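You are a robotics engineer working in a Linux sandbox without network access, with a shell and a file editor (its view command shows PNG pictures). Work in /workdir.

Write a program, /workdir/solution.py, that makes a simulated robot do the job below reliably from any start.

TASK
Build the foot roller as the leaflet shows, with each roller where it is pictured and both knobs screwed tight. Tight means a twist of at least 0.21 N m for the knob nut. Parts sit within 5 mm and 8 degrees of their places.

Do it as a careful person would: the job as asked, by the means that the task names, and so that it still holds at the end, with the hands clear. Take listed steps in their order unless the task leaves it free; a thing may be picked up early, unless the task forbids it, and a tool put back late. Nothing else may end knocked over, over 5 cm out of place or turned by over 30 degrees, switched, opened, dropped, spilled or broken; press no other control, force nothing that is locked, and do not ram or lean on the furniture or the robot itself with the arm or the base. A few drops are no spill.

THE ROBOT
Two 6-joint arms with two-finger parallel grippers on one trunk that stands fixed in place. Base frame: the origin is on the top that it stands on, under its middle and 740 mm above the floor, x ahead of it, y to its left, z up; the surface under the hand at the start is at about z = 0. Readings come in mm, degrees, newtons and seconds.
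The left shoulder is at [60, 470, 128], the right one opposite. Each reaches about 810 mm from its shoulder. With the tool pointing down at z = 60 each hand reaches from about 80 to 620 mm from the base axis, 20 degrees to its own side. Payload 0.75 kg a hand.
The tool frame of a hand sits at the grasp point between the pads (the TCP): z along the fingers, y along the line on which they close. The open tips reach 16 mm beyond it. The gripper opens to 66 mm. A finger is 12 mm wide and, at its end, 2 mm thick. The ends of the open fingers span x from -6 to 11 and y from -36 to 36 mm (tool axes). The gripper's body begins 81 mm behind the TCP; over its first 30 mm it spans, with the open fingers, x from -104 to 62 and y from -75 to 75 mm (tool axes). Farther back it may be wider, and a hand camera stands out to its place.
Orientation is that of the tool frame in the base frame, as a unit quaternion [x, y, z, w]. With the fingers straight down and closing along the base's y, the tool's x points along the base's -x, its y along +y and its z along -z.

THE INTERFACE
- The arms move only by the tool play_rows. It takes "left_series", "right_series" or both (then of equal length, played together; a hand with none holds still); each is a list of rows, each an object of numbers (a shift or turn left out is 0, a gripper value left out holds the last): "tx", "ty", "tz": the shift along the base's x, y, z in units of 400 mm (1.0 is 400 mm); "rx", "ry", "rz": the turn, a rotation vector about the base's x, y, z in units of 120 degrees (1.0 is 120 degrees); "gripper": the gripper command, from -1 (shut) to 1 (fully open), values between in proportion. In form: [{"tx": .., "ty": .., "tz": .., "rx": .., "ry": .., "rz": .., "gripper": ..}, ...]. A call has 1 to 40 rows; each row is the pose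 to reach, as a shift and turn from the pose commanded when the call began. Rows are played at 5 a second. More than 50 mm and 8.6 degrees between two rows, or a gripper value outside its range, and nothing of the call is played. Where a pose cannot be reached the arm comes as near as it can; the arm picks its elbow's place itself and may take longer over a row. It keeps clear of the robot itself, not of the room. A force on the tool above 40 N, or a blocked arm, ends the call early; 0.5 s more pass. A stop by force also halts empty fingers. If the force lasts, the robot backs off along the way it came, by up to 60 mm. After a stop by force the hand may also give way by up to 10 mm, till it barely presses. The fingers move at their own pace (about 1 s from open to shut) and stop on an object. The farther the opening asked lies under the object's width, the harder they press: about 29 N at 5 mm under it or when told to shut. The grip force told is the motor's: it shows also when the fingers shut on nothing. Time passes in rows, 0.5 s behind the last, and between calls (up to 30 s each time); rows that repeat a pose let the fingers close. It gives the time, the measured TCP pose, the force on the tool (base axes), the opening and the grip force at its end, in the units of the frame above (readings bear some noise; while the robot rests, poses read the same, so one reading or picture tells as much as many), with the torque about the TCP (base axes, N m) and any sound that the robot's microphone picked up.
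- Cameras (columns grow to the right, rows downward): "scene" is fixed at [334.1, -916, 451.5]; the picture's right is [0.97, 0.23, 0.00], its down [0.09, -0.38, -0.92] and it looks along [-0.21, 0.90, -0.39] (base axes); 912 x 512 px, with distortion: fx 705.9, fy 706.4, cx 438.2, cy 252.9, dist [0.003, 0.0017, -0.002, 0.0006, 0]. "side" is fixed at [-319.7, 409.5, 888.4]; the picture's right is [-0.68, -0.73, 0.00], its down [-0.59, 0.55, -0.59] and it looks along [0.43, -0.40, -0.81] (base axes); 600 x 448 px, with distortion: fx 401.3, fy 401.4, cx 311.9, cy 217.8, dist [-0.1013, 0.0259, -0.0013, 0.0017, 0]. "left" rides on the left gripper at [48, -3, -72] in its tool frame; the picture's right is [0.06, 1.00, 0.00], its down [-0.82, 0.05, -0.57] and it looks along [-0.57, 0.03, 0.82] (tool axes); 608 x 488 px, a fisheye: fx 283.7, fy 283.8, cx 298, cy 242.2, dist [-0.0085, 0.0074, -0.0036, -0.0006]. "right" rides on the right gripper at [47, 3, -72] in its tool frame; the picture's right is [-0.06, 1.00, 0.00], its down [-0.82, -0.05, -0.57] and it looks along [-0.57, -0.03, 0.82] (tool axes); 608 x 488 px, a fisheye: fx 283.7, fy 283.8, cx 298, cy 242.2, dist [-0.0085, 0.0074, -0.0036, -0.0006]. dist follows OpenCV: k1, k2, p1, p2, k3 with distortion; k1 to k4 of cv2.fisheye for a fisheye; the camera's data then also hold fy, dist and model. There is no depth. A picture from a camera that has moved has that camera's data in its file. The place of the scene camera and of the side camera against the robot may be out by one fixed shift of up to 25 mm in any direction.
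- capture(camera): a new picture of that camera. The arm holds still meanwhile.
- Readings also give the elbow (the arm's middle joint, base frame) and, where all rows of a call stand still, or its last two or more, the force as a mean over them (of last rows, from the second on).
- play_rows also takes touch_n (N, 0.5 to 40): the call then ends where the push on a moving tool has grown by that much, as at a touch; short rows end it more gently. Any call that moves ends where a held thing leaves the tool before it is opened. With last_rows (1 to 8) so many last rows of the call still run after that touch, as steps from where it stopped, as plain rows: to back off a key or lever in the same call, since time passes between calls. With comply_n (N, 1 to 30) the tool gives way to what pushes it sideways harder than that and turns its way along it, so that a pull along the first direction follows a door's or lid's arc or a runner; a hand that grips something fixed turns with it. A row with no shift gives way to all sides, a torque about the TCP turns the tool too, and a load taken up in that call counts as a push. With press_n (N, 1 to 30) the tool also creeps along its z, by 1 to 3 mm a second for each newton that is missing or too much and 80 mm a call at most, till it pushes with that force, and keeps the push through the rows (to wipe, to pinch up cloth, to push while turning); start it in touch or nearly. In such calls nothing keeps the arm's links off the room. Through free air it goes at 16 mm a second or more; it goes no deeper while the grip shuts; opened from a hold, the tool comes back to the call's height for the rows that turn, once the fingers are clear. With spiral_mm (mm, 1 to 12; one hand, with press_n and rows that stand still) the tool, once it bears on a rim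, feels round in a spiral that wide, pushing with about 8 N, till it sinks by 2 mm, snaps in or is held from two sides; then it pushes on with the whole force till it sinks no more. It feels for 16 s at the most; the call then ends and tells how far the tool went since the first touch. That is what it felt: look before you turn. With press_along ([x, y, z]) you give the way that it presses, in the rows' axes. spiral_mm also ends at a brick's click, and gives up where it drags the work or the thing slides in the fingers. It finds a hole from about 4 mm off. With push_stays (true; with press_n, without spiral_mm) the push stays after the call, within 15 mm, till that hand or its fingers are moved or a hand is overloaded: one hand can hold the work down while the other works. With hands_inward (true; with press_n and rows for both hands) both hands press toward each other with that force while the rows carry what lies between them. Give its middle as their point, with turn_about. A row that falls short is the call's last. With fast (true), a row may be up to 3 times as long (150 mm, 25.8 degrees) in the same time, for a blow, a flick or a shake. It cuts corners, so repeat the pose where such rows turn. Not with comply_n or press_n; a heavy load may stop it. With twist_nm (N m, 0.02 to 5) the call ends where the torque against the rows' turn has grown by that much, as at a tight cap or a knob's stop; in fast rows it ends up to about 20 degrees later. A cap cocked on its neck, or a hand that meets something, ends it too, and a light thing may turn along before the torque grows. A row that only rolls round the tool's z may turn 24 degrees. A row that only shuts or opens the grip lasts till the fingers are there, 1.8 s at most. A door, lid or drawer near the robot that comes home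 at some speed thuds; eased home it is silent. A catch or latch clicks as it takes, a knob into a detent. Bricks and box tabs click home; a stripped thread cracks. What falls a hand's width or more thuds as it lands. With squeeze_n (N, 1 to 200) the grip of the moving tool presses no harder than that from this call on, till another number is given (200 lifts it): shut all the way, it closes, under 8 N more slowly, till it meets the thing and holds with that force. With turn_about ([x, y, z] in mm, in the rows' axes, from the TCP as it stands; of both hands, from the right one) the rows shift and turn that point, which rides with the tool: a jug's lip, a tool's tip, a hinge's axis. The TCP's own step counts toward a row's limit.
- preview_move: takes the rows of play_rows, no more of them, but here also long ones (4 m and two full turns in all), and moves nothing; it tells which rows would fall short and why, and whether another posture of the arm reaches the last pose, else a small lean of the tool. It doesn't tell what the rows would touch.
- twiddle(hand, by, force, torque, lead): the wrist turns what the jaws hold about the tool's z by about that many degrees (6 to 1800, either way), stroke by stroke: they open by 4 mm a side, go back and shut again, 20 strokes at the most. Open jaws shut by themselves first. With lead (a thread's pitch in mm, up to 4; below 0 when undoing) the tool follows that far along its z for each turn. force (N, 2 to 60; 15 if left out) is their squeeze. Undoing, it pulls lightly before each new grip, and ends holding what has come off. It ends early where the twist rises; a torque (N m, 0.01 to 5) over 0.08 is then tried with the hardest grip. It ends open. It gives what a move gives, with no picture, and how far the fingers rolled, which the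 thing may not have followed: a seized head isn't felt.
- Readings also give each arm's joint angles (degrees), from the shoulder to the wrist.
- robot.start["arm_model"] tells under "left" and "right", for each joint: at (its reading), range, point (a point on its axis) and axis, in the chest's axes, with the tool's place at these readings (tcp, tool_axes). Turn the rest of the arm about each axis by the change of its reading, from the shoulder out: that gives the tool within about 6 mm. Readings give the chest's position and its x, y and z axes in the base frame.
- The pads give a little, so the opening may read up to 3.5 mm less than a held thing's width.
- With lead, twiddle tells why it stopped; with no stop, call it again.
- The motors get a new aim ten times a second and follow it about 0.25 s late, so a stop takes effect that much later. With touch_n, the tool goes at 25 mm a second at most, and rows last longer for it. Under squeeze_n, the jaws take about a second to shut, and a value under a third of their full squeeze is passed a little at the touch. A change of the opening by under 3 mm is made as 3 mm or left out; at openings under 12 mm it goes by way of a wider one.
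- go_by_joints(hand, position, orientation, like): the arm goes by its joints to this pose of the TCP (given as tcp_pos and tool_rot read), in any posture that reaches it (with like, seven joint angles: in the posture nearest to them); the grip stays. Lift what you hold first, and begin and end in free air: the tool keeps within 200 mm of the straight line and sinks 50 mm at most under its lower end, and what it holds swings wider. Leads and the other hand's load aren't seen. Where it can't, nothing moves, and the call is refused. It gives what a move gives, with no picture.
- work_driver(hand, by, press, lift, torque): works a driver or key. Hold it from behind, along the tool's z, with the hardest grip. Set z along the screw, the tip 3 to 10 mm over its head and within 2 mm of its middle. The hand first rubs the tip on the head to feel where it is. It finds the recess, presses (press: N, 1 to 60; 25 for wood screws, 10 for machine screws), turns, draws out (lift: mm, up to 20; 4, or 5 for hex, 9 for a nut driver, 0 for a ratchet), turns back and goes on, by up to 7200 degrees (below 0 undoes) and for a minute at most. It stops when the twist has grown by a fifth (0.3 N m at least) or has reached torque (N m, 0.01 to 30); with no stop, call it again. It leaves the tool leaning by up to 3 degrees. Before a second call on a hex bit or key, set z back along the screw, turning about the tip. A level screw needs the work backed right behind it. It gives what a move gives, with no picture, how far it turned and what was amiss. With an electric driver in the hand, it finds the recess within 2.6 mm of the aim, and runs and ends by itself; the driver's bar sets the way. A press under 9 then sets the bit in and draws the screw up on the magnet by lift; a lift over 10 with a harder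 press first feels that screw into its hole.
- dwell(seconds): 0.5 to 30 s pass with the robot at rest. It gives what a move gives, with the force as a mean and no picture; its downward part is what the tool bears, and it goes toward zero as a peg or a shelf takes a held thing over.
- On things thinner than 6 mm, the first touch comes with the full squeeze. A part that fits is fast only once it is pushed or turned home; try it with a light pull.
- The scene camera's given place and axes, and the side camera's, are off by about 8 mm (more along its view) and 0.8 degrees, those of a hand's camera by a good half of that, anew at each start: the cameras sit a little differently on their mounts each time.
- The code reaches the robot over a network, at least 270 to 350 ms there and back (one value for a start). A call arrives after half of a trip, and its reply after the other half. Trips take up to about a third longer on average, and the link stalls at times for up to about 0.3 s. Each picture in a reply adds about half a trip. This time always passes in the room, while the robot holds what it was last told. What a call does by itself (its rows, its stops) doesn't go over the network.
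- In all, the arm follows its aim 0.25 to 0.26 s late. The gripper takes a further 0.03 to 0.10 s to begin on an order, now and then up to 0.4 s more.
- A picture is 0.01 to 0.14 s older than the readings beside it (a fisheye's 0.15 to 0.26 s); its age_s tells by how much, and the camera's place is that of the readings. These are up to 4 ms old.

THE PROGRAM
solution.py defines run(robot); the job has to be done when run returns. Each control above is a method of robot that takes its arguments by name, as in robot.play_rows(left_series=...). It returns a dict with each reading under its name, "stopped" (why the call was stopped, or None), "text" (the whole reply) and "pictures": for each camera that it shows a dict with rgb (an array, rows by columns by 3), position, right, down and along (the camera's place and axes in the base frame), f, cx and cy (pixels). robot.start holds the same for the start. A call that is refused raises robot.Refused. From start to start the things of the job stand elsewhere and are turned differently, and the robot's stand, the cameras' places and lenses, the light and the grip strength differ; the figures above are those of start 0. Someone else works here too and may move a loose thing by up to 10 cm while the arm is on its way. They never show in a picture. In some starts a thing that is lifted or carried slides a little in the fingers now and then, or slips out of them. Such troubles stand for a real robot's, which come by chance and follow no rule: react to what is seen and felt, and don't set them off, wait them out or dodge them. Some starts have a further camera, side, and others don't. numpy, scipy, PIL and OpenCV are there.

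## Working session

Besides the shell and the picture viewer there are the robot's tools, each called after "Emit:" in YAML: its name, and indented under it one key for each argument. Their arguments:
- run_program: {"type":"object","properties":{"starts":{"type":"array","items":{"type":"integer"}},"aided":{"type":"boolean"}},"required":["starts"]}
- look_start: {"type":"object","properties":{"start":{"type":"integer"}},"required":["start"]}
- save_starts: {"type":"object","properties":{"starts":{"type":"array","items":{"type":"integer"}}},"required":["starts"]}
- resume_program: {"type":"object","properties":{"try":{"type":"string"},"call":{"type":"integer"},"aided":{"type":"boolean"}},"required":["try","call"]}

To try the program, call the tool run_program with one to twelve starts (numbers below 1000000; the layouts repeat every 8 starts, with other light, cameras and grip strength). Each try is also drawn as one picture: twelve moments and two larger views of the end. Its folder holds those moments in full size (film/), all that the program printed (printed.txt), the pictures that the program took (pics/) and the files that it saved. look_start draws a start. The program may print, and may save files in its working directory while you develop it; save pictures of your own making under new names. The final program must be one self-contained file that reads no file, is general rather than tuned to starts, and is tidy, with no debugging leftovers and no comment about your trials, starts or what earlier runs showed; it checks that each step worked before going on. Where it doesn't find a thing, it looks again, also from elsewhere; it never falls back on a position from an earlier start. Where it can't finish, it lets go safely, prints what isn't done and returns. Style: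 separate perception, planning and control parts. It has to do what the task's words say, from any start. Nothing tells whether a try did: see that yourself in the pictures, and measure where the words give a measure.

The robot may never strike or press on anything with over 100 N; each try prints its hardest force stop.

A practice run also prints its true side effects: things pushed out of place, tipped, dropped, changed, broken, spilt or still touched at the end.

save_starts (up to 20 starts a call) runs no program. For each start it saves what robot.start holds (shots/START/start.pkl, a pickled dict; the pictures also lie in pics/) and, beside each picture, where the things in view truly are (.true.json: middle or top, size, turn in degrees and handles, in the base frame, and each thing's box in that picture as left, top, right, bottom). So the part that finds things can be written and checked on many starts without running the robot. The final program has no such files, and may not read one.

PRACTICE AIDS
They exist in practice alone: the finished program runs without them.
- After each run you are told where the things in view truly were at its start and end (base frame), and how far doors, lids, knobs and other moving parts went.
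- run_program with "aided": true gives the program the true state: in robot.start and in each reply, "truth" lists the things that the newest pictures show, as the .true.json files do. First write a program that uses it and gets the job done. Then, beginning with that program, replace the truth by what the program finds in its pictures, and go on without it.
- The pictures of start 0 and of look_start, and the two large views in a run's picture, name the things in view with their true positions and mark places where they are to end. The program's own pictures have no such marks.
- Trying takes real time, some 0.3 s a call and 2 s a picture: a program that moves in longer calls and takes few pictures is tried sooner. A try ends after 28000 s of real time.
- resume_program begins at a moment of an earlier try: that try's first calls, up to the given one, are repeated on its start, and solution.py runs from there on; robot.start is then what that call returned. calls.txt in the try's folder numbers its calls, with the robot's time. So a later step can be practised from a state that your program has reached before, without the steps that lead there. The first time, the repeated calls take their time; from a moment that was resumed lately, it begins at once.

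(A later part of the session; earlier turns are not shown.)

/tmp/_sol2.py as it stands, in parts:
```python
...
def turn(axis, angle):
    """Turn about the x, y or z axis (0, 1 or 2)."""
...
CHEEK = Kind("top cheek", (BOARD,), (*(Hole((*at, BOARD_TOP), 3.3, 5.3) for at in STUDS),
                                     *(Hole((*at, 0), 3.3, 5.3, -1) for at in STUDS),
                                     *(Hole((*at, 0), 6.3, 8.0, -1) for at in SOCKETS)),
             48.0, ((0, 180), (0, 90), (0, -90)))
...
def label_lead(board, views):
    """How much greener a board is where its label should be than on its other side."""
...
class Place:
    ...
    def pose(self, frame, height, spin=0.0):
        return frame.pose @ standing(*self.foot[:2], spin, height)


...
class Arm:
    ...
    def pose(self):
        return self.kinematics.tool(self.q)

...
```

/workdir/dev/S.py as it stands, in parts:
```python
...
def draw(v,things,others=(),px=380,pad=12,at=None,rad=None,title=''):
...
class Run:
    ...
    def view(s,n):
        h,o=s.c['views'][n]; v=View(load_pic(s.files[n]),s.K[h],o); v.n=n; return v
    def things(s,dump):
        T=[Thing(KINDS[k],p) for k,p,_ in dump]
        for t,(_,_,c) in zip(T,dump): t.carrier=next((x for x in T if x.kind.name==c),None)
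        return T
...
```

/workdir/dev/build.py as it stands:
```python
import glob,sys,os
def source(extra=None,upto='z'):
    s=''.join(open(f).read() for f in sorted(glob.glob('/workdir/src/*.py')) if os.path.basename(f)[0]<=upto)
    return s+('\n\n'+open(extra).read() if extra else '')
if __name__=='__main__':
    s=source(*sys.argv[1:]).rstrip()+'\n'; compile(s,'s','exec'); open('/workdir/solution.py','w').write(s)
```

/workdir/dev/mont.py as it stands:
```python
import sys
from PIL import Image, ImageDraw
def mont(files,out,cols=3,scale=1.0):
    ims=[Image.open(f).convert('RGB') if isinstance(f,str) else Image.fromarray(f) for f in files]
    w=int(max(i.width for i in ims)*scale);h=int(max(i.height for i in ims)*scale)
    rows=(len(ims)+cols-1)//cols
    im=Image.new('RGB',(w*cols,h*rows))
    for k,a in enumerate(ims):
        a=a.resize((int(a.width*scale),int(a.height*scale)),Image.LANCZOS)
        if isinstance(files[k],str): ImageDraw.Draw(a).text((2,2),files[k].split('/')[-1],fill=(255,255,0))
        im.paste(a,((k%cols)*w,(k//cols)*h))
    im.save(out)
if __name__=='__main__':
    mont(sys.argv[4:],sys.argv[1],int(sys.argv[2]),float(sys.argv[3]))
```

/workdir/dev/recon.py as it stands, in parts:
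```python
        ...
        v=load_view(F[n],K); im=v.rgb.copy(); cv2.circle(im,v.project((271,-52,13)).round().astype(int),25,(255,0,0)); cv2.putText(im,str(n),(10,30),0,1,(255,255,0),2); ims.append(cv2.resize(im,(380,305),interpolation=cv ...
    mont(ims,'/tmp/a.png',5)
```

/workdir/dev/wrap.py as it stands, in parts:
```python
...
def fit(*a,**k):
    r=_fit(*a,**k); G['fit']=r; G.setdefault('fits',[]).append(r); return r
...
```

```bash
cd /workdir/runs; ls | tail -15; grep -h "SHARE\|LOSE" 035_*/out.txt | cut -c1-160 | head -40; echo; awk '/FILL top cheek/,0' 035_start188/out.txt | cut -c1-190 | head -150
```

```text
033_start73189
033_start73190
033_start73191
035_start180
035_start181
035_start182
035_start183
035_start184
035_start185
035_start186
035_start187
035_start188
035_start189
035_start190
035_start5186
#85 208s   SHARE knob nut [283.0 -61.1   1.8  -5.7   0.0] 0.47 views 1 fit 0.65/17
#79 210s   SHARE ribbed roller [ 187.4 -264.3    0.2    0.0    0.0] 0.49 views 1 fit 0.58/62
#105 262s   SHARE ribbed roller [ 187.4 -264.3    0.2    0.0    0.0] 0.44 views 1 fit 0.66/67
#156 367s   SHARE ribbed roller [   9.9 -163.3    0.1   90.0    0.0] 0.41 views 1 fit 0.71/67
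#182 419s   SHARE ribbed roller [ 187.4 -264.3    0.2    0.0    0.0] 0.47 views 1 fit 0.64/66
#264 588s   SHARE ribbed roller [ 262.8 -165.4    0.8   60.0    0.0] 0.42 views 1 fit 0.63/75
#264 588s   SHARE knob nut [276.0 -49.2   0.0  30.0   0.0] 0.46 views 1 fit 0.59/30
#264 588s   SHARE knob nut [291.4  28.2   0.0  -1.6   0.0] 0.46 views 1 fit 0.62/27
#296 646s   SHARE ribbed roller [ 275.8 -234.5    0.7   45.0    0.0] 0.45 views 1 fit 0.69/71
#711 1683s   SHARE top cheek [  74.0 -149.0    0.0 -120.7    0.0] 0.38 views 1 fit 0.67/166
#115 261s   SHARE ribbed roller [  71.0 -105.1    0.9    0.0    0.0] 0.48 views 1 fit 0.70/68
#162 376s   SHARE knob nut [274.8 -49.6   0.0  30.0   0.0] 0.35 views 1 fit 0.00/0
#188 429s   SHARE ribbed roller [ 186.6 -264.5    0.4    0.0    0.0] 0.46 views 1 fit 0.66/63
#269 603s   SHARE ribbed roller [ 186.6 -264.5    0.4   60.0    0.0] 0.45 views 1 fit 0.67/73
#269 603s   SHARE knob nut [274.8 -49.6   0.0  30.0   0.0] 0.41 views 1 fit 0.51/24
#295 655s   SHARE ribbed roller [ 274.9 -234.5    0.9   45.0    0.0] 0.43 views 1 fit 0.68/69
#295 655s   SHARE ribbed roller [ 261.7 -165.4    1.1    0.0    0.0] 0.47 views 1 fit 0.68/66
#424 921s   SHARE ribbed roller [ 261.6 -165.5    0.9   60.0    0.0] 0.44 views 1 fit 0.67/74

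#420 901s FILL top cheek
#423 915s    track frame ok 0.70/491 [184.3  22.3   0.9 -86.6   0.0] d [-0.1  0.8  0.0] 
#423 915s    track_seated axle ok 0.78/46 [196.2 -28.8   5.8 -86.6   0.1] d [ 0.0 -0.0 -0.0] 
#426 928s    track frame ok 0.69/460 [184.7  22.1   0.9 -86.4   0.0] d [ 0.4 -0.3  0.0] 
#426 928s    track_seated axle ok 0.76/47 [193.5  22.7   5.8 -86.4   0.3] d [-0.0  0.1 -0.0] 
#428 931s    track frame ok 0.69/530 [184.6  22.6   0.9 -86.5   0.0] d [-0.1  0.5  0.0] 
#428 931s    track_seated axle ok 0.72/47 [190.2  74.8   5.8 -86.5   0.0] d [-0.0  0.0 -0.0] 
#428 931s INJECT [('top cheek', array([ 227.1, -258.0,    1.7,  -93.8,    0.0]))]
#428 931s TROUBLE no top cheek can be fetched
#429 935s  SEARCH [190.2  73.9 207.9] False
#442 968s   STOCK [('top cheek', array([ 229.7, -219.6,    2.0,   86.0,    0.0]), '')] missing []
#444 976s    track frame ok 0.72/539 [184.5  22.6   0.9 -86.7   0.0] d [-0.1  0.1  0.0] 
#444 976s    track_seated axle ok 0.79/46 [196.2 -28.6   5.8 -86.7   0.0] d [ 0.0  0.0 -0.0] 
#447 989s    track frame ok 0.69/453 [184.7  22.1   0.9 -86.4   0.0] d [ 0.2 -0.6  0.0] 
#447 989s    track_seated axle ok 0.77/47 [193.5  22.7   5.8 -86.4   0.4] d [-0.0  0.0 -0.0] 
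#449 994s    track frame ok 0.69/525 [184.6  22.4   0.9 -86.5   0.0] d [-0.1  0.3  0.0] 
#449 994s    track_seated axle ok 0.74/46 [190.2  74.7   5.8 -86.5   0.0] d [-0.0  0.0 -0.0] 
#453 1008s    track frame ok 0.66/489 [184.4  22.4   0.9 -86.5   0.0] d [-0.1  0.0  0.0] 
#453 1008s  close_on top cheek right [ 229.7 -219.6   22.0   86.0  170.0] cost 5.2
#457 1022s    track top cheek ok 0.78/194 [ 227.5 -257.4    2.4   86.1    0.0] d [ -2.2 -37.8   0.4] 
#457 1022s TROUBLE the top cheek has been moved
#458 1025s  SEARCH [ 229.7 -218.8  201.2] False
#474 1083s    track frame ok 0.72/539 [184.6  22.6   0.9 -86.7   0.0] d [0.2 0.2 0.0] 
#474 1083s    track_seated axle ok 0.77/46 [196.4 -28.6   5.8 -86.7   0.0] d [ 0.0 -0.0 -0.0] 
#477 1096s    track frame ok 0.70/457 [184.6  21.9   0.9 -86.4   0.0] d [ 0.0 -0.6  0.0] 
#477 1096s    track_seated axle ok 0.79/47 [193.4  22.6   5.8 -86.4   0.4] d [ 0.0  0.0 -0.0] 
#479 1100s    track frame ok 0.69/523 [184.6  22.4   0.9 -86.4   0.0] d [-0.1  0.5  0.0] 
#479 1100s    track_seated axle ok 0.73/47 [190.1  74.7   5.7 -86.4   0.1] d [-0.0  0.0 -0.0] 
#483 1115s    track frame ok 0.65/479 [184.3  22.3   0.9 -86.4   0.0] d [-0.2 -0.1  0.0] 
#483 1115s  close_on top cheek right [ 227.5 -257.4   22.4   86.1  170.0] cost 5.1
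#487 1128s    track top cheek ok 0.82/151 [ 227.4 -257.4    2.4   86.1    0.0] d [-0.1  0.0  0.0] 
#489 1132s    track top cheek ok 0.77/191 [ 227.7 -257.0    1.9   86.1    0.0] d [ 0.3  0.3 -0.5] 
#491 1138s    grip 47.5 33.3
#494 1144s    track_held top cheek ok 0.75/134 [ 226.2 -258.7  183.5   86.4    0.6] d [ 0.7  0.0 -0.6] 
#497 1157s    track_held top cheek ok 0.76/135 [ 82.7  46.2 199.9 -86.5   0.4] d [-0.1 -0.1  0.0] 
#497 1157s    track frame ok 0.67/346 [184.0  22.0   0.9 -86.2   0.0] d [-0.3 -0.3  0.0] 
#497 1157s  line_up 0.0 [0.0 0.0]
#500 1163s    track_held top cheek ok 0.79/135 [184.3  22.0 170.3 -86.4   0.3] d [ 0.0 -0.1  0.0] 
#501 1166s    move miss [-0.2  0.4  0.2 -0.0  0.1  0.3] F [ 1.4  6.7 -0.9] foot [184.0  22.6 166.1] 
#502 1175s    wiggle miss [ 0.0  0.8  8.8  0.8 -0.5  0.4] F [1.6 5.9 3.2] foot [184.5  23.3 163.6]
#503 1177s    move miss [ 0.2  0.6 12.5  1.7 -0.3  0.3] F [ 0.8  0.0 17.9] foot [184.5  23.5 163.4] 
#504 1177s    track_held top cheek ok 0.80/131 [184.5  23.2 163.3 -86.4   0.5] d [ 0.0 -0.4  0.2] 
#504 1177s    highest hole 162.4
#508 1184s    track_held top cheek ok 0.77/131 [ 82.7  45.9 199.7 -86.5   0.0] d [-0.0  0.0 -0.0] 
#508 1184s    track frame ok 0.66/326 [184.3  22.2   0.9 -86.2   0.0] d [ 0.0 -0.0  0.0] 
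#508 1184s  line_up 0.0 [0.0 0.0]
#511 1191s    track_held top cheek ok 0.80/131 [184.9  22.1 170.4 -86.6   0.2] d [-0.0  0.2  0.0] 
#512 1194s    move miss [-0.5  0.1 -0.7 -0.1  0.1 -0.1] F [ 1.7  5.3 -0.6] foot [183.8  22.4 165.2] 
#513 1203s    wiggle miss [-0.4 -0.0  8.9  0.9 -0.4  0.3] F [1.1 4.6 5.5] foot [184.0  22.6 163.8]
#514 1206s    move miss [-0.3 -0.1 12.8  1.4 -0.2  0.3] F [-1.4 -2.1 15.3] foot [184.1  22.7 163.7] 
#515 1206s    track_held top cheek ok 0.80/131 [184.0  22.2 163.6 -86.3   0.3] d [ 0.0 -0.5  0.1] 
#515 1206s    highest hole 162.7
#519 1213s    track_held top cheek ok 0.76/131 [ 82.0  44.9 200.2 -86.7   0.1] d [-0.0  0.1 -0.0] 
#519 1213s    track frame ok 0.65/329 [183.7  22.0   0.9 -86.3   0.0] d [-0.5 -0.3  0.0] 
#519 1213s  line_up 0.0 [0.0 2.5]
#522 1221s    settle True 1 [-0.5  0.3  1.7] [ 0.1  0.2 -0.1] F [-1.2 -1.8 -1.2]
#523 1221s    track_held top cheek ok 0.79/131 [184.4  24.4 168.9 -86.1   0.2] d [-0.0  0.0  0.0] 
#524 1224s    move miss [-0.3  0.4  1.0 -0.0  0.1  0.2] F [0.1 0.9 0.3] foot [183.8  25.1 166.8] 
#525 1232s    wiggle miss [-0.8  0.2  8.7  0.6 -0.5  0.4] F [0.9 6.3 3.5] foot [183.5  25.1 163.6]
#526 1235s    move miss [-0.7  0.1 12.6  1.2 -0.3  0.4] F [ 0.9 -1.9 13.2] foot [183.5  25.3 163.5] 
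#527 1235s    track_held top cheek ok 0.80/129 [183.6  24.8 163.5 -86.0   0.3] d [ 0.0 -0.5  0.1] 
#527 1235s    highest hole 162.7
#531 1242s    track_held top cheek ok 0.76/129 [ 82.6  44.1 199.0 -86.6   0.1] d [-0.0  0.0  0.0] 
#531 1242s    track frame ok 0.65/318 [184.0  21.8   0.9 -86.3   0.0] d [-0.1 -0.4  0.0] 
#531 1242s  line_up 0.0 [ 0.0 -2.5]
#534 1250s    settle True 1 [-0.4 -0.3  0.3] [-0.1 -0.2 -0.1] F [1.3 5.3 0.0]
#535 1250s    track_held top cheek ok 0.80/129 [184.3  19.8 170.8 -86.2   0.4] d [-0.0  0.0 -0.0] 
#536 1253s    move miss [ 0.3 -0.1 -1.3  0.1 -0.2  0.0] F [ 1.5  3.7 -0.5] foot [184.5  19.6 164.6] 
#537 1261s    wiggle miss [-0.5  0.1  8.7  1.1 -0.5 -0.0] F [1.2 4.7 5.5] foot [183.8  20.1 163.6]
#538 1264s    move miss [-0.3  0.3 12.6  1.4 -0.3  0.0] F [-0.2 -3.1 16.5] foot [183.9  20.4 163.5] 
#539 1264s    track_held top cheek ok 0.78/126 [184.1  19.8 163.6 -86.4   0.4] d [ 0.0 -0.5  0.1] 
#539 1264s    highest hole 162.7
#543 1271s    track_held top cheek ok 0.76/127 [ 82.4  43.4 199.1 -86.3   0.2] d [ 0.0  0.0 -0.0] 
#543 1271s    track frame ok 0.66/303 [183.9  22.0   0.9 -86.5   0.0] d [-0.2 -0.1  0.0] 
#543 1271s  line_up 0.0 [2.5 0.0]
#548 1282s    settle True 3 [ 0.5 -0.2  0.6] [-0.1 -0.5 -0.2] F [-0.6  2.0 -1.1]
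#549 1282s    track_held top cheek ok 0.79/127 [186.2  22.3 170.1 -86.1   0.4] d [-0.0  0.0 -0.0] 
#550 1285s    move miss [-0.3 -0.0 -1.9  0.0  0.1 -0.3] F [1.6 5.2 0.2] foot [186.2  22.1 164.0] 
#551 1293s    wiggle miss [-1.0  0.9  8.6  1.0 -0.4  0.1] F [1.5 5.2 4.5] foot [185.7  23.4 163.5]
#552 1296s    move miss [-0.8  1.1 12.4  1.9 -0.3 -0.0] F [-0.4 -2.3 18.5] foot [185.9  23.9 163.3] 
#553 1296s    track_held top cheek ok 0.79/123 [185.8  23.3 163.6 -86.3   0.5] d [ 0.0 -0.6  0.2] 
#553 1296s    highest hole 162.7
#557 1303s    track_held top cheek ok 0.77/123 [ 80.7  44.6 199.1 -86.3   0.1] d [ 0.0  0.1 -0.0] 
#557 1303s    track frame ok 0.68/296 [183.7  22.1   0.9 -86.6   0.0] d [-0.3  0.1  0.0] 
#557 1303s  line_up 0.0 [-2.5  0.0]
#560 1310s    track_held top cheek ok 0.79/123 [181.6  22.5 171.8 -86.3   0.3] d [-0.0  0.1  0.0] 
#561 1313s    move miss [ 0.8  0.2  0.2 -0.0  0.1  0.1] F [1.7 4.9 0.8] foot [182.2  22.3 166.1] 
#562 1321s    wiggle miss [-0.2 -0.1  8.8  1.2 -0.4  0.3] F [1.6 4.5 5.2] foot [181.4  22.4 163.6]
#563 1324s    move miss [ 0.2  1.1 12.7  1.7 -0.5  0.0] F [-0.4 -2.6 16.9] foot [181.9  23.8 163.6] 
#564 1324s    track_held top cheek ok 0.78/121 [182.0  23.1 163.6 -86.5   0.6] d [ 0.0 -0.5  0.1] 
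#564 1324s    highest hole 162.7
#566 1328s TROUBLE the top cheek does not go into place
#567 1330s  SEARCH [182.9  22.4 209.1] True
#596 1409s    track_held top cheek ok 0.76/121 [ 81.3  44.5 198.8 -86.3   0.3] d [ 0.0  0.1 -0.0] 
#596 1409s    track frame ok 0.68/276 [184.0  22.1   0.9 -86.6   0.0] d [-0.0  0.0  0.0] 
#596 1409s  line_up 0.0 [0.0 0.0]
#599 1417s    settle True 1 [0.4 0.2 0.4] [ 0.2 -0.2  0.3] F [ 0.4 -1.2 -1.4]
#600 1417s    track_held top cheek ok 0.78/121 [183.4  22.0 170.1 -86.8   0.3] d [0.0 0.1 0.0] 
#601 1420s    move miss [0.6 0.6 0.7 0.2 0.1 0.1] F [ 0.6  4.7 -1.0] foot [184.5  22.8 166.6] 
#602 1428s    wiggle miss [-1.0  0.9  8.6  1.3 -0.5  0.4] F [0.8 4.9 5.0] foot [183.2  23.5 163.5]
#603 1431s    move miss [-0.6  1.4 12.5  1.7 -0.1  0.4] F [-1.1 -4.4 16.4] foot [183.4  24.1 163.4] 
#604 1431s    track_held top cheek ok 0.79/118 [183.5  23.4 163.5 -86.1   0.2] d [ 0.0 -0.6  0.1] 
#604 1431s    highest hole 162.7
#608 1438s    track_held top cheek ok 0.77/119 [ 83.2  43.8 198.9 -86.5   0.3] d [-0.0  0.1 -0.0] 
#608 1438s    track frame ok 0.70/240 [183.7  22.1   0.9 -86.8   0.0] d [-0.3  0.0  0.0] 
#608 1438s  line_up 0.0 [0.0 0.0]
#616 1452s    settle False 6 [1.1 0.2 1.5] [-0.1 -0.4  0.0] F [-0.2  0.4 -0.8]
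#617 1452s    track_held top cheek ok 0.79/119 [182.6  22.0 169.2 -86.5   0.4] d [-0.0  0.1  0.0] 
#618 1455s    move miss [ 0.6 -0.8  0.9 -0.2 -0.2  0.0] F [ 0.0 -0.1 -0.9] foot [184.5  21.2 166.8] 
#619 1463s    wiggle miss [-1.0 -0.3  8.7  0.9 -0.2  0.2] F [1.5 5.4 4.5] foot [182.9  22.2 163.5]
#620 1466s    move miss [-0.7  0.7 12.6  1.5 -0.3  0.1] F [-2.3 -4.0 17.6] foot [183.3  23.3 163.5] 
#621 1466s    track_held top cheek ok 0.78/117 [183.5  22.9 163.7 -86.5   0.4] d [ 0.0 -0.5  0.2] 
#621 1466s    highest hole 162.8
#625 1473s    track_held top cheek ok 0.76/117 [ 81.5  44.8 200.3 -86.5   0.0] d [-0.0  0.1 -0.0] 
#625 1473s    track frame ok 0.71/220 [183.9  22.5   0.9 -86.9   0.0] d [-0.0  0.4  0.0] 
#625 1473s  line_up 0.0 [0.0 2.5]
#633 1487s    settle False 6 [-0.7  0.4  0.7] [-0.0 -0.0 -0.3] F [ 0.8  1.6 -1.4]
#634 1487s    track_held top cheek ok 0.78/117 [184.5  24.4 170.2 -86.4   0.1] d [-0.0  0.1  0.0] 
#635 1490s    move miss [ 0.7  0.8  2.5  0.3 -0.4 -0.3] F [0.9 1.3 1.1] foot [184.8  25.6 168.4] 
#636 1499s    wiggle miss [ 0.5  2.2  8.8  1.2 -0.8  0.1] F [2.0 5.3 3.0] foot [184.7  27.3 163.7]
#637 1501s    move miss [ 1.3  3.0 12.7  1.9 -0.5  0.0] F [-0.2 -0.6 11.7] foot [185.4  28.4 163.6] 
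#638 1501s    track_held top cheek ok 0.79/112 [185.3  28.2 163.5 -86.7   0.5] d [ 0.0 -0.6  0.1] 
#638 1501s    highest hole 162.7
#642 1509s    track_held top cheek ok 0.75/113 [ 82.1  44.9 198.7 -86.8   0.3] d [-0.0  0.1 -0.0] 
#642 1509s    track frame ok 0.72/194 [183.8  22.0   0.9 -86.9   0.0] d [-0.1 -0.2  0.0] 
#642 1509s  line_up 0.0 [ 0.0 -2.5]
#645 1515s    track_held top cheek ok 0.78/113 [184.1  20.3 172.2 -86.7   0.4] d [-0.0  0.1 -0.0] 
#646 1518s    move miss [-0.5  0.0  0.7 -0.0 -0.2  0.3] F [-0.8  0.3 -0.2] foot [183.4  19.7 166.6] 
#647 1526s    wiggle miss [ 0.8  0.6  8.8  0.8 -0.5  0.2] F [0.7 4.6 2.3] foot [184.8  20.5 163.7]
#648 1529s    move miss [ 0.9  0.9 12.6  1.5 -0.4  0.1] F [ 1.2 -0.4 10.4] foot [184.9  21.1 163.5] 
#649 1529s    track_held top cheek ok 0.77/110 [184.8  20.7 163.4 -86.6   0.5] d [ 0.0 -0.5  0.2] 
#649 1529s    highest hole 162.5
#653 1536s    track_held top cheek ok 0.77/110 [ 82.8  45.5 200.6 -87.0   0.3] d [ 0.0  0.1 -0.0] 
#653 1536s    track frame ok 0.72/173 [183.7  22.4   0.9 -87.0   0.0] d [-0.2  0.3  0.0] 
#653 1536s  line_up 0.0 [2.5 0.0]
#659 1548s    settle True 4 [-0.6  0.2  0.7] [-0.2  0.3  0.1] F [ 0.8  4.3 -0.7]
#660 1548s    track_held top cheek ok 0.78/110 [186.6  22.2 170.0 -86.8   0.3] d [-0.0  0.1 -0.0] 
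#661 1550s    move miss [-0.4  0.0  2.1  0.2  0.0  0.2] F [-0.2 -0.7 -0.2] foot [185.9  22.3 168.0] 
#662 1559s    wiggle miss [ 0.2  0.5  8.5  1.0 -0.1 -0.1] F [2.0 4.7 3.1] foot [186.6  23.1 163.5]
#663 1561s    move miss [ 0.1  1.6 12.5  1.6 -0.1 -0.2] F [-0.3 -1.5 12.6] foot [186.5  24.4 163.4] 
#664 1561s    track_held top cheek ok 0.76/106 [186.5  23.8 163.5 -87.0   0.2] d [ 0.0 -0.6  0.1] 
#664 1561s    highest hole 162.8
#668 1568s    track_held top cheek ok 0.78/107 [ 82.3  46.8 197.8 -87.1   0.4] d [-0.0  0.1 -0.0] 
#668 1568s    track frame ok 0.71/165 [183.4  21.9   0.9 -86.9   0.0] d [-0.4 -0.3  0.0] 
#668 1568s  line_up 0.0 [-2.5  0.0]
#671 1574s    track_held top cheek ok 0.77/107 [181.6  22.4 171.8 -86.5   0.1] d [-0.0  0.1 -0.0] 
#672 1578s    move miss [ 0.5  0.3  0.4 -0.1  0.1 -0.2] F [ 0.3 -0.2  1.0] foot [181.6  22.4 166.3] 
#673 1586s    wiggle miss [-0.0  0.7  8.6  1.0 -0.1 -0.1] F [0.5 5.1 1.3] foot [181.2  23.2 163.5]
#674 1588s    move miss [ 0.3  1.8 12.4  1.6 -0.1 -0.2] F [-0.5 -4.0 15.5] foot [181.6  24.6 163.3] 
#675 1588s    track_held top cheek ok 0.77/103 [181.5  24.1 163.4 -87.1   0.2] d [ 0.0 -0.5  0.2] 
```

```bash
cd /workdir; grep -l "0.35 views 1 fit 0.00" runs/035_*/out.txt; cat src/b_parts.py src/e_fit.py; cat dev/S.py
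```

```text
runs/035_start5186/out.txt
# ======================================================================================
# The kit and its leaflet
# ======================================================================================


@dataclass(frozen=True)
class Piece:
    """A convex solid: a core rectangle, grown by a radius, between two heights."""

    radius: float
    low: float
    high: float
    centre: tuple = (0.0, 0.0)
    core: tuple = (0.0, 0.0)
    colour: str = "steel"
    bevel: float = 0.0
    rough: float = 0.1
    corners: int = 32

    @cached_property
    def points(self):
        angles = (np.arange(self.corners) + 0.5) * 2 * np.pi / self.corners
        ring = np.c_[np.cos(angles), np.sin(angles)]
        levels = ((self.bevel, self.low), (0, self.low + self.bevel),
                  (0, self.high - self.bevel), (self.bevel, self.high))
        return np.concatenate([np.c_[self.centre + np.sign(ring) * self.core + ring * (self.radius - cut),
                                     np.full(len(ring), z)] for cut, z in levels])


@dataclass(frozen=True)
class Hole:
    """The countersunk mouth of a hole, facing up (1) or down (-1)."""

    centre: tuple
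    radius: float
    mouth: float
    facing: int = 1


@dataclass(frozen=True, eq=False)
class Kind:
    """A kind of thing: its width in the grip, and the turns (axis, angle) that it may fall over by."""

    name: str
    pieces: tuple
    holes: tuple = ()
    width: float = 0.0
    tumbles: tuple = ()

    @property
    def height(self):
        return max(piece.high for piece in self.pieces)

    @property
    def colour(self):
        return self.pieces[0].colour


@dataclass(eq=False)
class Thing:
    """A thing in the room.  Its origin is the middle of its foot as it stands upright."""

    kind: Kind
    pose: np.ndarray
    carrier: object = None  # the stand, gripper or arm that it rides on

    @property
    def foot(self):
        return self.pose[:3, 3]

    @property
    def axis(self):
        return self.pose[:3, 2]

    @property
    def middle(self):
        return self.foot + self.axis * self.kind.height / 2

    @property
    def top(self):
        return self.foot + self.axis * self.kind.height

    @property
    def core(self):
        """The middle of its main piece."""
        return apply(self.pose, self.kind.pieces[0].points.mean(0))

    @property
    def heights(self):
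        return np.concatenate([apply(self.pose, piece.points)[:, 2] for piece in self.kind.pieces])

    @property
    def crown(self):
        return self.heights.max()

    @property
    def upright(self):
        return self.axis[2] > 0.95


def roller(name, colour, height, radius, rough):
    return Kind(name, (Piece(radius, 0, height, colour=colour, bevel=2.7, rough=rough),),
                (Hole((0, 0, height), 6.55, 8.1), Hole((0, 0, 0), 6.55, 8.1, -1)), 37.0, ((1, 90),))


# In the axes of the frame and of the cheek, the green label faces -y and x runs from left to right.
SOCKETS = ((-51.8, 8.7), (0.0, 8.7), (51.8, 8.7))
STUDS = ((-96.7, -6.1), (96.7, -6.1))
RACK_SOCKETS = ((-46.0, 0.0), (0.0, 0.0), (46.0, 0.0))
SOCKET_FLOOR, BOARD_TOP, SHOULDER, STUD_TOP = 5.0, 20.0, 131.0, 163.0
AXLE_TOP, THREAD_START, CHEEK_TOP = 141.0, 157.0, SHOULDER + BOARD_TOP

BOARD = Piece(10.7, 0, BOARD_TOP, core=(103.9, 13.2), colour="wood", bevel=0.8)
FRAME = Kind("frame", (BOARD, *(Piece(6, BOARD_TOP, SHOULDER, at, bevel=0.5) for at in STUDS),
                       *(Piece(3, SHOULDER, STUD_TOP, at, bevel=0.7) for at in STUDS)),
             tuple(Hole((*at, BOARD_TOP), 6.3, 8.0) for at in SOCKETS))
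CHEEK = Kind("top cheek", (BOARD,), (*(Hole((*at, BOARD_TOP), 3.3, 5.3) for at in STUDS),
                                     *(Hole((*at, 0), 3.3, 5.3, -1) for at in STUDS),
                                     *(Hole((*at, 0), 6.3, 8.0, -1) for at in SOCKETS)),
             48.0, ((0, 180), (0, 90), (0, -90)))
RACK = Kind("rack", (Piece(4, 0, 28, core=(66, 20), colour="yellow", bevel=1.0),))
AXLE = Kind("axle", (Piece(6, 0, 136, bevel=2.0),), (), 12.0, ((1, 90),))
NUT = Kind("knob nut", (Piece(16.3, 13, 25, colour="grey", bevel=1.5, rough=0.5, corners=6),
                        Piece(8.25, 0, 13, colour="grey")), (), 30.0, ((1, 180), (1, 90), (1, 64)))
RIBBED = roller("ribbed roller", "wood", 27, 18.6, 0.4)
KNOBBED = roller("knobbed roller", "brown", 27, 17.9, 0.9)
LONG = roller("long roller", "red", 54, 18.3, 0.4)
ROLLERS = (RIBBED, KNOBBED, LONG)
ROUND = (*ROLLERS, AXLE)  # alike from all sides and either way up
STANDS = (FRAME, RACK)
LEAFLET = Kind("leaflet", (Piece(0.5, -1, 0, (0, 149), (209.5, 148.5), rough=0.5, corners=4),))
LEAFLET_SLOPE = 60.0
KIT = {FRAME: 1, RACK: 1, CHEEK: 1, AXLE: 3, RIBBED: 4, KNOBBED: 4, LONG: 2, NUT: 2}

# Steps 3 to 6 of the leaflet: which roller goes on which axle (left, middle, right).
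ROLLER_STEPS = (((0, RIBBED), (1, LONG), (2, KNOBBED)), ((0, KNOBBED), (2, RIBBED)),
                ((0, RIBBED), (1, LONG), (2, KNOBBED)), ((0, KNOBBED), (2, RIBBED)))


class Solids:
    """The pieces of several things, for asking about distances and lines of sight."""

    def __init__(self, things):
        pairs = [(thing, piece) for thing in things for piece in thing.kind.pieces]
        self.frames = np.array([inv(t.pose @ shift(*p.centre, (p.low + p.high) / 2)) for t, p in pairs])
        self.core = np.array([p.core for _, p in pairs])[:, None]
        self.radius = np.array([p.radius for _, p in pairs])[:, None]
        self.half = np.array([(p.high - p.low) / 2 for _, p in pairs])[:, None]

    def _local(self, points):
        return points @ self.frames[:, :3, :3].transpose(0, 2, 1) + self.frames[:, None, :3, 3]

    def distance(self, points):
        """Each point's distance from the nearest piece; below zero inside one."""
        local = np.abs(self._local(points))
        flat = np.maximum(local[..., :2] - self.core, 0)
        side, over = np.hypot(flat[..., 0], flat[..., 1]) - self.radius, local[..., 2] - self.half
        return (np.hypot(np.maximum(side, 0), np.maximum(over, 0))
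                + np.minimum(np.maximum(side, over), 0)).min(0)

    def hide(self, points, eye, margin):
        """For each piece, grown by a margin, the points that it hides from the eye."""
        start = self._local(points)
        way = self._local(eye[None]) - start + 1e-9
        radius = self.radius + margin
        box = np.concatenate([self.core + radius[..., None], self.half[..., None] + margin], axis=-1)
        one, two = (-box - start) / way, (box - start) / way
        enter, leave = np.minimum(one, two).max(-1).clip(0), np.maximum(one, two).min(-1).clip(None, 1)
        nearest = np.clip(-(start * way)[..., :2].sum(-1) / (way ** 2)[..., :2].sum(-1), enter, leave)
        inside = False
        for share in (nearest, (enter + leave) / 2):
            flat = np.abs(start + way * share[..., None])[..., :2] - self.core
            inside = inside | (norm(np.maximum(flat, 0), axis=-1) < radius)
        return inside & (enter < leave)


# ======================================================================================
# Perception: fitting a thing's outline to pictures
# ======================================================================================

# Colours pale from shade to glare.  Each is given, at these levels of log(green), by log(red / green),
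# log(green / blue) and how common that level is for it; last comes the scatter of the two ratios.
LEVELS = (4.0, 4.7, 5.05, 5.3, 5.55)
COLOURS = {
    "table": ((-0.17, -0.19, -0.19, -0.19, -0.14), (0.05, 0.04, 0.03, 0.01, 0), (0.1, 0.7, 1, 1, 0.3), 0.047),
    "wood": ((0.24, 0.15, 0.13, 0.1, 0.02), (0.43, 0.29, 0.26, 0.22, 0.1), (0.1, 0.3, 0.6, 1, 2), 0.065),
    "yellow": ((0.33, 0.29, 0.25, 0.19, 0.1), (0.7, 0.65, 0.62, 0.56, 0.4), (0.2, 0.6, 1, 1, 0.3), 0.085),
    "brown": ((0.35, 0.35, 0.26, 0.15, 0.06), (0.25, 0.22, 0.15, 0.08, 0.03), (1, 1, 0.7, 0.2, 0.02), 0.075),
    "red": ((0.72, 0.66, 0.48, 0.31, 0.1), (0.35, 0.3, 0.17, 0.11, 0.05), (1, 1, 0.5, 0.2, 0.01), 0.09),
    "grey": ((0.02, 0.02, 0.01, 0, 0), (0, -0.01, 0, 0, 0), (1, 1, 0.4, 0.05, 0.01), 0.05),
    "steel": ((0, 0, 0, 0, 0), (0, 0, 0.01, 0.01, 0), (0.02, 0.1, 0.6, 1, 1), 0.055)}


def likeness(rgb):
    """For each pixel, the share that each known colour has in explaining it."""
    red, green, blue = np.moveaxis(np.log(np.asarray(rgb, np.float32) + 8), -1, 0)
    shares = []
    for *curves, scatter in COLOURS.values():
        reddish, yellowish, common = (np.interp(green, LEVELS, curve) for curve in curves)
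        miss = (red - green - reddish) ** 2 + (green - blue - yellowish) ** 2
        shares.append(common / np.square(np.square(1 + miss / (6 * scatter ** 2))))
    return dict(zip(COLOURS, shares / np.sum(shares, axis=0)))


def colour_cast(pictures):
    """A camera's excess of log(red), log(green) and log(blue), judged by the table top."""
    pixels = np.concatenate([np.reshape(picture["rgb"][::8, ::8], (-1, 3)) for picture in pictures])
    table = pixels[np.argsort(-likeness(pixels)["table"])[:len(pixels) // 5]]
    red, green, blue = np.log(table + 8.0).T
    reddish, yellowish = (np.interp(green, LEVELS, curve) for curve in COLOURS["table"][:2])
    return np.clip([np.median(red - green - reddish), 0, np.median(blue - green + yellowish)], -0.15, 0.15)


def sample(image, pixels):
    pixels = np.asarray(pixels, np.float32)
    grid = pixels.reshape(len(pixels), -1, 2)
    return cv2.remap(image, grid, None, cv2.INTER_LINEAR).reshape(pixels.shape[:-1] + image.shape[2:])


def outlines(thing, view):
    """Closed curves along which the picture should show edges: points, piece, colour, roughness."""
    for number, piece in enumerate(thing.kind.pieces):
        corners = silhouette(apply(thing.pose, piece.points), view.eye)
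        dense = np.linspace(corners, np.roll(corners, -1, axis=0), 6, axis=1).reshape(-1, 3)
        run = np.r_[0, np.cumsum(norm(np.diff(view.project(dense), axis=0), axis=1))]
        stops = np.linspace(0, run[-1], int(np.clip(run[-1] / 3, 16, 260)), endpoint=False)
        yield np.array([np.interp(stops, run, c) for c in dense.T]).T, number, piece.colour, piece.rough
    eye = apply(inv(thing.pose), view.eye)
    if thing.kind is AXLE and norm(view.eye - thing.top) < 200:
        rod, angles = AXLE.pieces[0], np.radians(heading(eye) + np.linspace(-70, 70, 14))
        arc = np.c_[np.cos(angles), np.sin(angles), np.ones(len(angles))]
        chamfer = np.r_[arc * (rod.radius, rod.radius, rod.high - rod.bevel),
                        arc[::-1] * (rod.radius - rod.bevel, rod.radius - rod.bevel, rod.high)]
        yield apply(thing.pose, chamfer), 0, rod.colour, rod.rough
    for hole in thing.kind.holes:
        sight = eye - hole.centre
        steep, scale = hole.facing * unit(sight)[2], view.focal[0] / norm(sight)
        radii = {hole.radius} if steep > 0.45 else set()
        if steep > 0.2 and (hole.mouth - hole.radius) * scale > 3.5:
            radii.add(hole.mouth)
        for radius in radii:
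            count = int(np.clip(3 * radius * scale, 10, 50))
            angles = np.arange(count) * 2 * np.pi / count
            ring = np.c_[radius * np.cos(angles), radius * np.sin(angles),
                         np.full(count, 0.8 * hole.facing * (radius - hole.mouth))]
            yield apply(thing.pose, ring + hole.centre), 0, "hole", 0.15


class Edges:
    """The edges that one picture shows near a thing's expected outline."""

    def __init__(self, thing, view, others, frame, spread, reach):
        curves = list(outlines(thing, view))
        sizes = [len(curve[0]) for curve in curves]
        points = np.concatenate([curve[0] for curve in curves])
        owners, colours, rough = (np.repeat([c[k] for c in curves], sizes) for k in (1, 2, 3))
        pixels, normals = view.project(points), []
        for loop in np.split(pixels, np.cumsum(sizes)[:-1]):
            normal = unit(np.roll(loop, -1, axis=0) - np.roll(loop, 1, axis=0))[:, ::-1] * (1, -1)
            normals.append(normal * np.sign(np.sum(normal * (loop - loop.mean(0)))))
        toward = unit(view.eye - points)
        # Between a nut's knob and boss no edge shows, whichever is in front.
        hidden = Solids([thing]).hide(points + toward * (-40 if thing.kind is NUT else 1), view.eye, 0.0)
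        hidden[owners, np.arange(len(owners))] = False
        seen = (sample(view.free, pixels) > 0) & ~hidden.any(0)
        if others is not None:
            seen &= ~others.hide(points + 2 * toward, view.eye, 0.6).any(0)
        self.count = seen.sum()
        if not self.count:
            return
        points, self.pixels, self.normals = points[seen], pixels[seen], np.concatenate(normals)[seen]
        local = apply(inv(frame), points)
        self.slopes = np.stack([((view.project(apply(frame @ from_vector(v), local)) - self.pixels)
                                 * self.normals).sum(1) * 100 for v in np.diag(spread) / 100], axis=1)
        self.blur = np.hypot(0.7, rough[seen] * view.focal[0] / norm(points - view.eye, axis=1))
        width = int(np.clip(reach * norm(self.slopes, axis=1).max(), 0, 40) + 3 * self.blur.max()) + 5
        self._find(view, colours[seen], np.arange(-width, width + 1))

    def _find(self, view, colours, steps):
        """Along each normal, keep the likeliest edges: where they lie and what they are worth."""
        grid = self.pixels[:, None] + self.normals[:, None] * steps[:, None]
        along = self.normals[:, None, ::-1] * (1, -1)
        strips = np.mean([sample(view.rgb, grid + along * k) for k in range(-2, 3)], axis=0)
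        change = ndimage.gaussian_filter1d(strips, 0.7, axis=1, order=1)
        change = norm(change @ [[0.33, 1.2, 0.0], [0.34, -1.2, 1.0], [0.33, 0.0, -1.0]], axis=-1)
        worth = change / (change + 0.018 * (ndimage.uniform_filter1d(strips.mean(-1), 5, axis=1) + 40))
        for colour, share in likeness(strips).items():
            mine = colours == colour
            if colour != "steel" and mine.any():
                inside, outside = np.roll(share[mine], 2, axis=1), np.roll(share[mine], -3, axis=1)
                worth[mine] *= (0.3 + 0.7 * inside) * (1 - 0.5 * outside)
        before, after = np.roll(change, 1, axis=1), np.roll(change, -1, axis=1)
        worth *= (change > before) & (change >= after) & (sample(view.free, grid) > 0)
        worth[:, :2] = worth[:, -3:] = 0
        places = steps + np.clip((after - before) / (4 * change - 2 * before - 2 * after + 1e-6), -1, 1)
        best = np.argsort(-worth, axis=1)[:, :10]
        self.places, self.worth = (np.take_along_axis(a, best, axis=1) for a in (places, worth))


@dataclass
class Fit:
    """A fitted pose; support is the share of the outline that the pictures bear out."""

    pose: np.ndarray
    support: float = 0.0
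    count: int = 0

    @property
    def evidence(self):
        return self.count * (self.support - 0.35)


def search(slopes, places, worth, blur):
    """The change of pose, in units of its spread, that lays most outline points on edges."""
    chance = np.random.default_rng(0)
    few = chance.permutation(len(slopes))[:350]
    slopes, places, worth, blur = slopes[few], places[few], worth[few], blur[few]
    steps, rows = np.arange(-100, 101, dtype=np.float32) / 2, np.arange(len(few))[:, None]

    def table(widening):
        gaps = (steps - places[..., None].astype(np.float32)) / np.hypot(blur, widening)[:, None, None]
        return (worth[..., None] / (1 + gaps ** 2 / 2)).max(1)

    def scores(trials, values):
        columns = np.clip(2 * slopes @ trials.T + 100.5, 0, 200).astype(int)
        return values[rows, columns].sum(0) - 0.4 * (trials ** 2).sum(1)

    active = norm(slopes, axis=0) > 0
    leaders = np.zeros((1, 6))
    for scatter in (1.2, 0.45, 0.2):
        values = table(0.12 * scatter * norm(slopes, axis=1))
        trials = np.r_[leaders, leaders[chance.integers(len(leaders), size=700)]
                       + scatter * active * chance.normal(size=(700, 6))]
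        leaders = trials[np.argsort(-scores(trials, values))[:12]]
    best, values = leaders[0], table(0.5)
    strengths, ways = np.linalg.eigh(slopes.T @ slopes)
    for way in list(ways.T[strengths > 1e-6][::-1]) * 2:
        trials = best + np.linspace(-1, 1, 61)[:, None] ** 3 * 2.5 * way
        best = trials[scores(trials, values).argmax()]
    return best


def fit(thing, views, spread, others=(), frame=None):
    """Lay a thing's outline on the pictures' edges.

    The spread tells how far it may be shifted along and turned about the axes of the frame, which
    by default are the base's, at the thing's middle.  The others may hide parts of it.
    """
    frame = shift(*thing.middle) if frame is None else frame
    others = [other for other in others if other is not thing]
    others = Solids(others) if others else None
    spread, change, pose = np.asarray(spread, float), np.zeros(6), thing.pose
    for reach in (2.5, 0.3, 0.0):
        found = [Edges(replace(thing, pose=pose), view, others, frame @ shift(*(change * spread)[:3]),
                       spread, reach) for view in views]
        found = [edges for edges in found if edges.count]
        if sum(edges.count for edges in found) < 12:
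            return Fit(thing.pose)
        slopes, places, worth, blur = (np.concatenate([getattr(edges, name) for edges in found])
                                       for name in ("slopes", "places", "worth", "blur"))
        step = search(slopes, places, worth, blur) if reach > 1 else np.zeros(6)
        for widening in (1.6, 1.3, 1.0, 1.0):
            gaps = places - (slopes @ step)[:, None]
            near = worth * np.exp(-0.25 * (gaps / (widening * blur[:, None])) ** 2)
            weight = near * worth / (near.sum(1, keepdims=True) + 0.15) / (1.5 * blur[:, None]) ** 2
            step += np.linalg.solve(slopes.T * weight.sum(1) @ slopes + np.eye(6),
                                    slopes.T @ (weight * gaps).sum(1) - change - step)
        change += step
        pose = frame @ from_vector(change * spread) @ inv(frame) @ thing.pose
    return Fit(pose, near.max(1).mean(), len(near))


def fit_loose(thing, views, others, across, height, around):
    """Fit a thing that rests on a level top and may be off by so much; a nut on its side may have rolled."""
    spin = np.degrees(around / norm(thing.kind.pieces[0].points, axis=1).max())
    if thing.kind is NUT and abs(thing.axis[2]) < 0.9:
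        frame = shift(*thing.middle) @ turn(2, heading(thing.axis)) @ turn(1, angle_between(thing.axis, UP) - 90)
        return fit(thing, views, (across, across, height, 1.5 * spin, 0, spin), others, frame)
    return fit(thing, views, (across, across, height, 0, 0, 0 if thing.kind in ROUND and thing.upright else spin),
               others)


def fit_board(attempt, pose, reach, lead):
    """Fit a board near a pose, or up to so far along if the evidence there leads by so much.

    Its long edges and evenly spaced holes also fit where it has shifted lengthwise.
    """
    near = attempt(pose)
    rival = max((attempt(near.pose @ shift(way, 0, 0)) for way in np.arange(-reach, reach + 1, 13)),
                key=lambda result: result.evidence)
    if rival.evidence > near.evidence + lead and rival.support > near.support + 0.03:
        return attempt(attempt(rival.pose).pose)
    return near


import os
os.environ['OMP_NUM_THREADS']=os.environ['OPENBLAS_NUM_THREADS']='1'
import build,pickle,json,time,sys,glob
_f=f'/tmp/_sol{os.getpid()%4}.py'
open(_f,'w').write(build.source())
exec(compile(build.source(),_f,'exec'))
from mont import mont
np.set_printoptions(precision=2,suppress=True,linewidth=200)
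cv2.setNumThreads(1)
def load_pic(f):
    p=json.load(open(f[:-4]+'.json')); p['rgb']=cv2.imread(f)[...,::-1].copy(); return p
def kin(st):
    start=pickle.load(open(f'/workdir/shots/{st}/start.pkl','rb')); K={h:make_kinematics(start,h) for h in HANDS}
    for h,e in pickle.load(open(f'/workdir/dev/err{st}.pkl','rb')).items(): K[h].set_errors(e)
    return K
def load_view(f,K,opening=66):
    h='left' if 'left' in f else 'right'; return View(load_pic(f),K[h],opening)
def rect(v,o,ex,ey,w,h,px=450,tick=5,title=''):
    s=px/w; a,b=np.meshgrid(np.arange(int(w*s))/s-w/2,h/2-np.arange(int(h*s))/s)
    u=v.project(np.array(o)+a[...,None]*ex+b[...,None]*ey).astype(np.float32)
    im=cv2.remap(v.rgb,u[...,0],u[...,1],cv2.INTER_CUBIC); g=im.copy()
    for t in np.arange(-int(w/2/tick),int(w/2/tick)+1)*tick:
        x=int(round((t+w/2)*s)); cv2.line(g,(x,0),(x,im.shape[0]),(255,0,255) if t==0 else (0,0,255))
        for i in(g,im): cv2.putText(i,str(t),(x-8,10),0,.35,(255,255,0))
    for t in np.arange(-int(h/2/tick),int(h/2/tick)+1)*tick:
        y=int(round((h/2-t)*s)); cv2.line(g,(0,y),(im.shape[1],y),(255,0,255) if t==0 else (0,0,255))
        for i in(g,im): cv2.putText(i,str(t),(0,y+4),0,.35,(255,255,0))
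    im=cv2.addWeighted(im,.75,g,.25,0); cv2.putText(im,title,(30,30),0,.5,(255,255,255)); return im
def top(v,o,w,h=None,yaw=0,**k):
    T=turn(2,yaw); return rect(v,o,T[:3,0],T[:3,1],w,h or w,**k)
def side(v,o,w,h=None,**k):
    return rect(v,o,unit(np.cross(np.array(o)-v.eye,UP)),UP,w,h or w,**k)
def survey(d):
    c=pickle.load(open(d+'/cal.pkl','rb')); K={h:Kinematics(h,c["sh"][h]) for h in HANDS}
    for h in HANDS: K[h].mount=c["mount"][h]; K[h].camera_bias=c.get("bias",{}).get(h,np.zeros(3))
    for h in HANDS: K[h].set_errors(c['err'][h])
    fs=[f for f in sorted(glob.glob(d+'/pics/*.png')) if '/000_' not in f][:24]
    for h in HANDS: K[h].camera_cast=colour_cast([load_pic(f) for f in fs if h in f])
    V=[load_view(f,K) for f in fs]
    return K,V,c
RUNS=[f'/workdir/runs/009_start{s}' for s in (0,2,3,12,13,14,15)]
def truths(st):
    th={}
    for f in glob.glob(f'/workdir/shots/{st%8}/pics/*.true.json'):
        for t in json.load(open(f))['things']: th[(t['name'],tuple(t['centre']))]=t
    return list(th.values())
KIND={k.name:k for k in (AXLE,NUT,RIBBED,KNOBBED,LONG,CHEEK)}; KIND['roller frame']=FRAME
def draw(v,things,others=(),px=380,pad=12,at=None,rad=None,title=''):
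    E=[Edges(t,v,Solids([o for o in others if o is not t]) if [o for o in others if o is not t] else None,np.eye(4),np.zeros(6),0) for t in things]
    E=[e for e in E if e.count]
    U=np.concatenate([e.pixels for e in E]) if E else np.array([[60.,0],[548,488]])
    c=(U.max(0)+U.min(0))/2 if at is None else v.project(at); r=rad or (U.max(0)-U.min(0)).max()/2+pad; s=px/(2*r)
    M=np.array([[s,0,px/2-s*c[0]],[0,s,px/2-s*c[1]]]); im=cv2.warpAffine(v.rgb,M,(px,px),flags=cv2.INTER_CUBIC)
    for e in E:
        g=(e.worth*np.exp(-.25*(e.places/e.blur[:,None])**2)).max(1)
        for u,k in zip(e.pixels,g): cv2.circle(im,((u-c)*s+px/2).round().astype(int),1,(0,0,255) if k>.35 else (255,0,0),-1)
    cv2.putText(im,title,(3,12),0,.42,(0,0,0),3); cv2.putText(im,title,(3,12),0,.42,(255,255,0)); return im
def vec(p): return np.r_[p[:3,3],heading(p[:3,0]),angle_between(p[:3,2],UP)]
def near_views(V,p,n):
    V=[v for v in V if sample(v.free,v.project(p)[None])[0]]
    return sorted(V,key=lambda v:norm(v.eye-p))[:n]

KINDS={k.name:k for k in (AXLE,NUT,RIBBED,KNOBBED,LONG,CHEEK,FRAME,RACK,LEAFLET,GRIPPER)}
class Run:
    def __init__(s,d):
        s.d=d=d if d.startswith('/') else '/workdir/runs/'+d; s.c=c=pickle.load(open(d+'/cal.pkl','rb'))
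        s.K={}
        for h in HANDS:
            k=s.K[h]=Kinematics(h,c['sh'][h]); k.mount=c['mount'][h]; k.camera_bias=c.get('bias',{}).get(h,np.zeros(3)); k.set_errors(c['err'][h])
        fs=sorted([f for f in glob.glob(d+'/pics/*.png') if '/000_' not in f],key=lambda f:int(os.path.basename(f).split('_')[0]))
        for h in HANDS:
            if 'cast' in c: s.K[h].camera_cast=c['cast'][h]
            elif not os.environ.get('NOCAST'): s.K[h].camera_cast=colour_cast([load_pic(f) for f in fs[:24] if h in f])
        s.files=dict(zip(sorted(c['views']),fs[len(fs)-len(c['views']):] if len(fs)>len(c['views']) else fs)); s.fits=c['fits']
    def view(s,n):
        h,o=s.c['views'][n]; v=View(load_pic(s.files[n]),s.K[h],o); v.n=n; return v
    def things(s,dump):
        T=[Thing(KINDS[k],p) for k,p,_ in dump]
        for t,(_,_,c) in zip(T,dump): t.carrier=next((x for x in T if x.kind.name==c),None)
        return T
    def scene(s,dump):
        sc=Scene(); sc.things=s.things(dump); sc.laid_out=[t.foot[:2] for t in sc.things if t.kind in KIT]; return sc
def terr(t,truth):
    c=[x for x in truth or [] if x['name'].endswith(t.kind.name)]
    return min((t.middle-x['centre'] for x in c),key=norm,default=None)
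LAY=['013_start0','013_start1','009_start2','013_start3','009_start12','013_start5','009_start14','009_start15']
def layout(k):
    d=LAY[k]; c=pickle.load(open(f'/workdir/runs/{d}/cal.pkl','rb')); K={h:Kinematics(h,c["sh"][h]) for h in HANDS}
    for h in HANDS: K[h].mount=c["mount"][h]; K[h].set_errors(c['err'][h])
    dump,hull=pickle.load(open(f'/workdir/dev/scenes/scene_{d}.pkl','rb')); sc=Scene(); sc.things=Run.things(None,dump); sc.laid_out=list(np.reshape(hull,(-1,2))); return K,sc
```

```bash
cd /workdir/runs/035_start188; ls pics | sed 's/\..*//' | uniq | awk -F_ '$1>425 && $1<520' | tr '\n' ' '
```

```text
426_right 432_right 435_right 438_right 441_right 446_right 450_left 452_left 459_left 461_left 465_left 468_left 473_left 476_right 480_left 482_left 486_left 488_left 490_left 492_left 497_right 499_right 502_left 504_left 508_right 513_right 517_right 
```

```bash
cd /workdir/dev; cat > t188.py <<'E'
from S import *
R=Run('035_start188'); ims=[]
for f in R.fits:
    if f['kind']=='top cheek' and f['n'] in (457,487,489,494):
        v=R.view(f['views'][0][0]); T=R.things(f['scene']); t=next(x for x in T if x.kind is CHEEK); t.pose=f['pose']
        for flip in (0,180):
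            u=replace(t,pose=t.pose@turn(2,flip)); r=fit(u,[v],(1,1,.5,0,0,.5),[x for x in T if x is not t]); u.pose=r.pose
            ims.append(draw(v,[u],[x for x in T if x is not t],title=f"{f['n']} flip{flip} {r.support:.2f}/{r.count} ev {r.evidence:.1f} lab {label_lead(u,[v]):.2f}"))
mont(ims,'/tmp/a.png',4)
E
python3 t188.py
```

```text
(no output)
```

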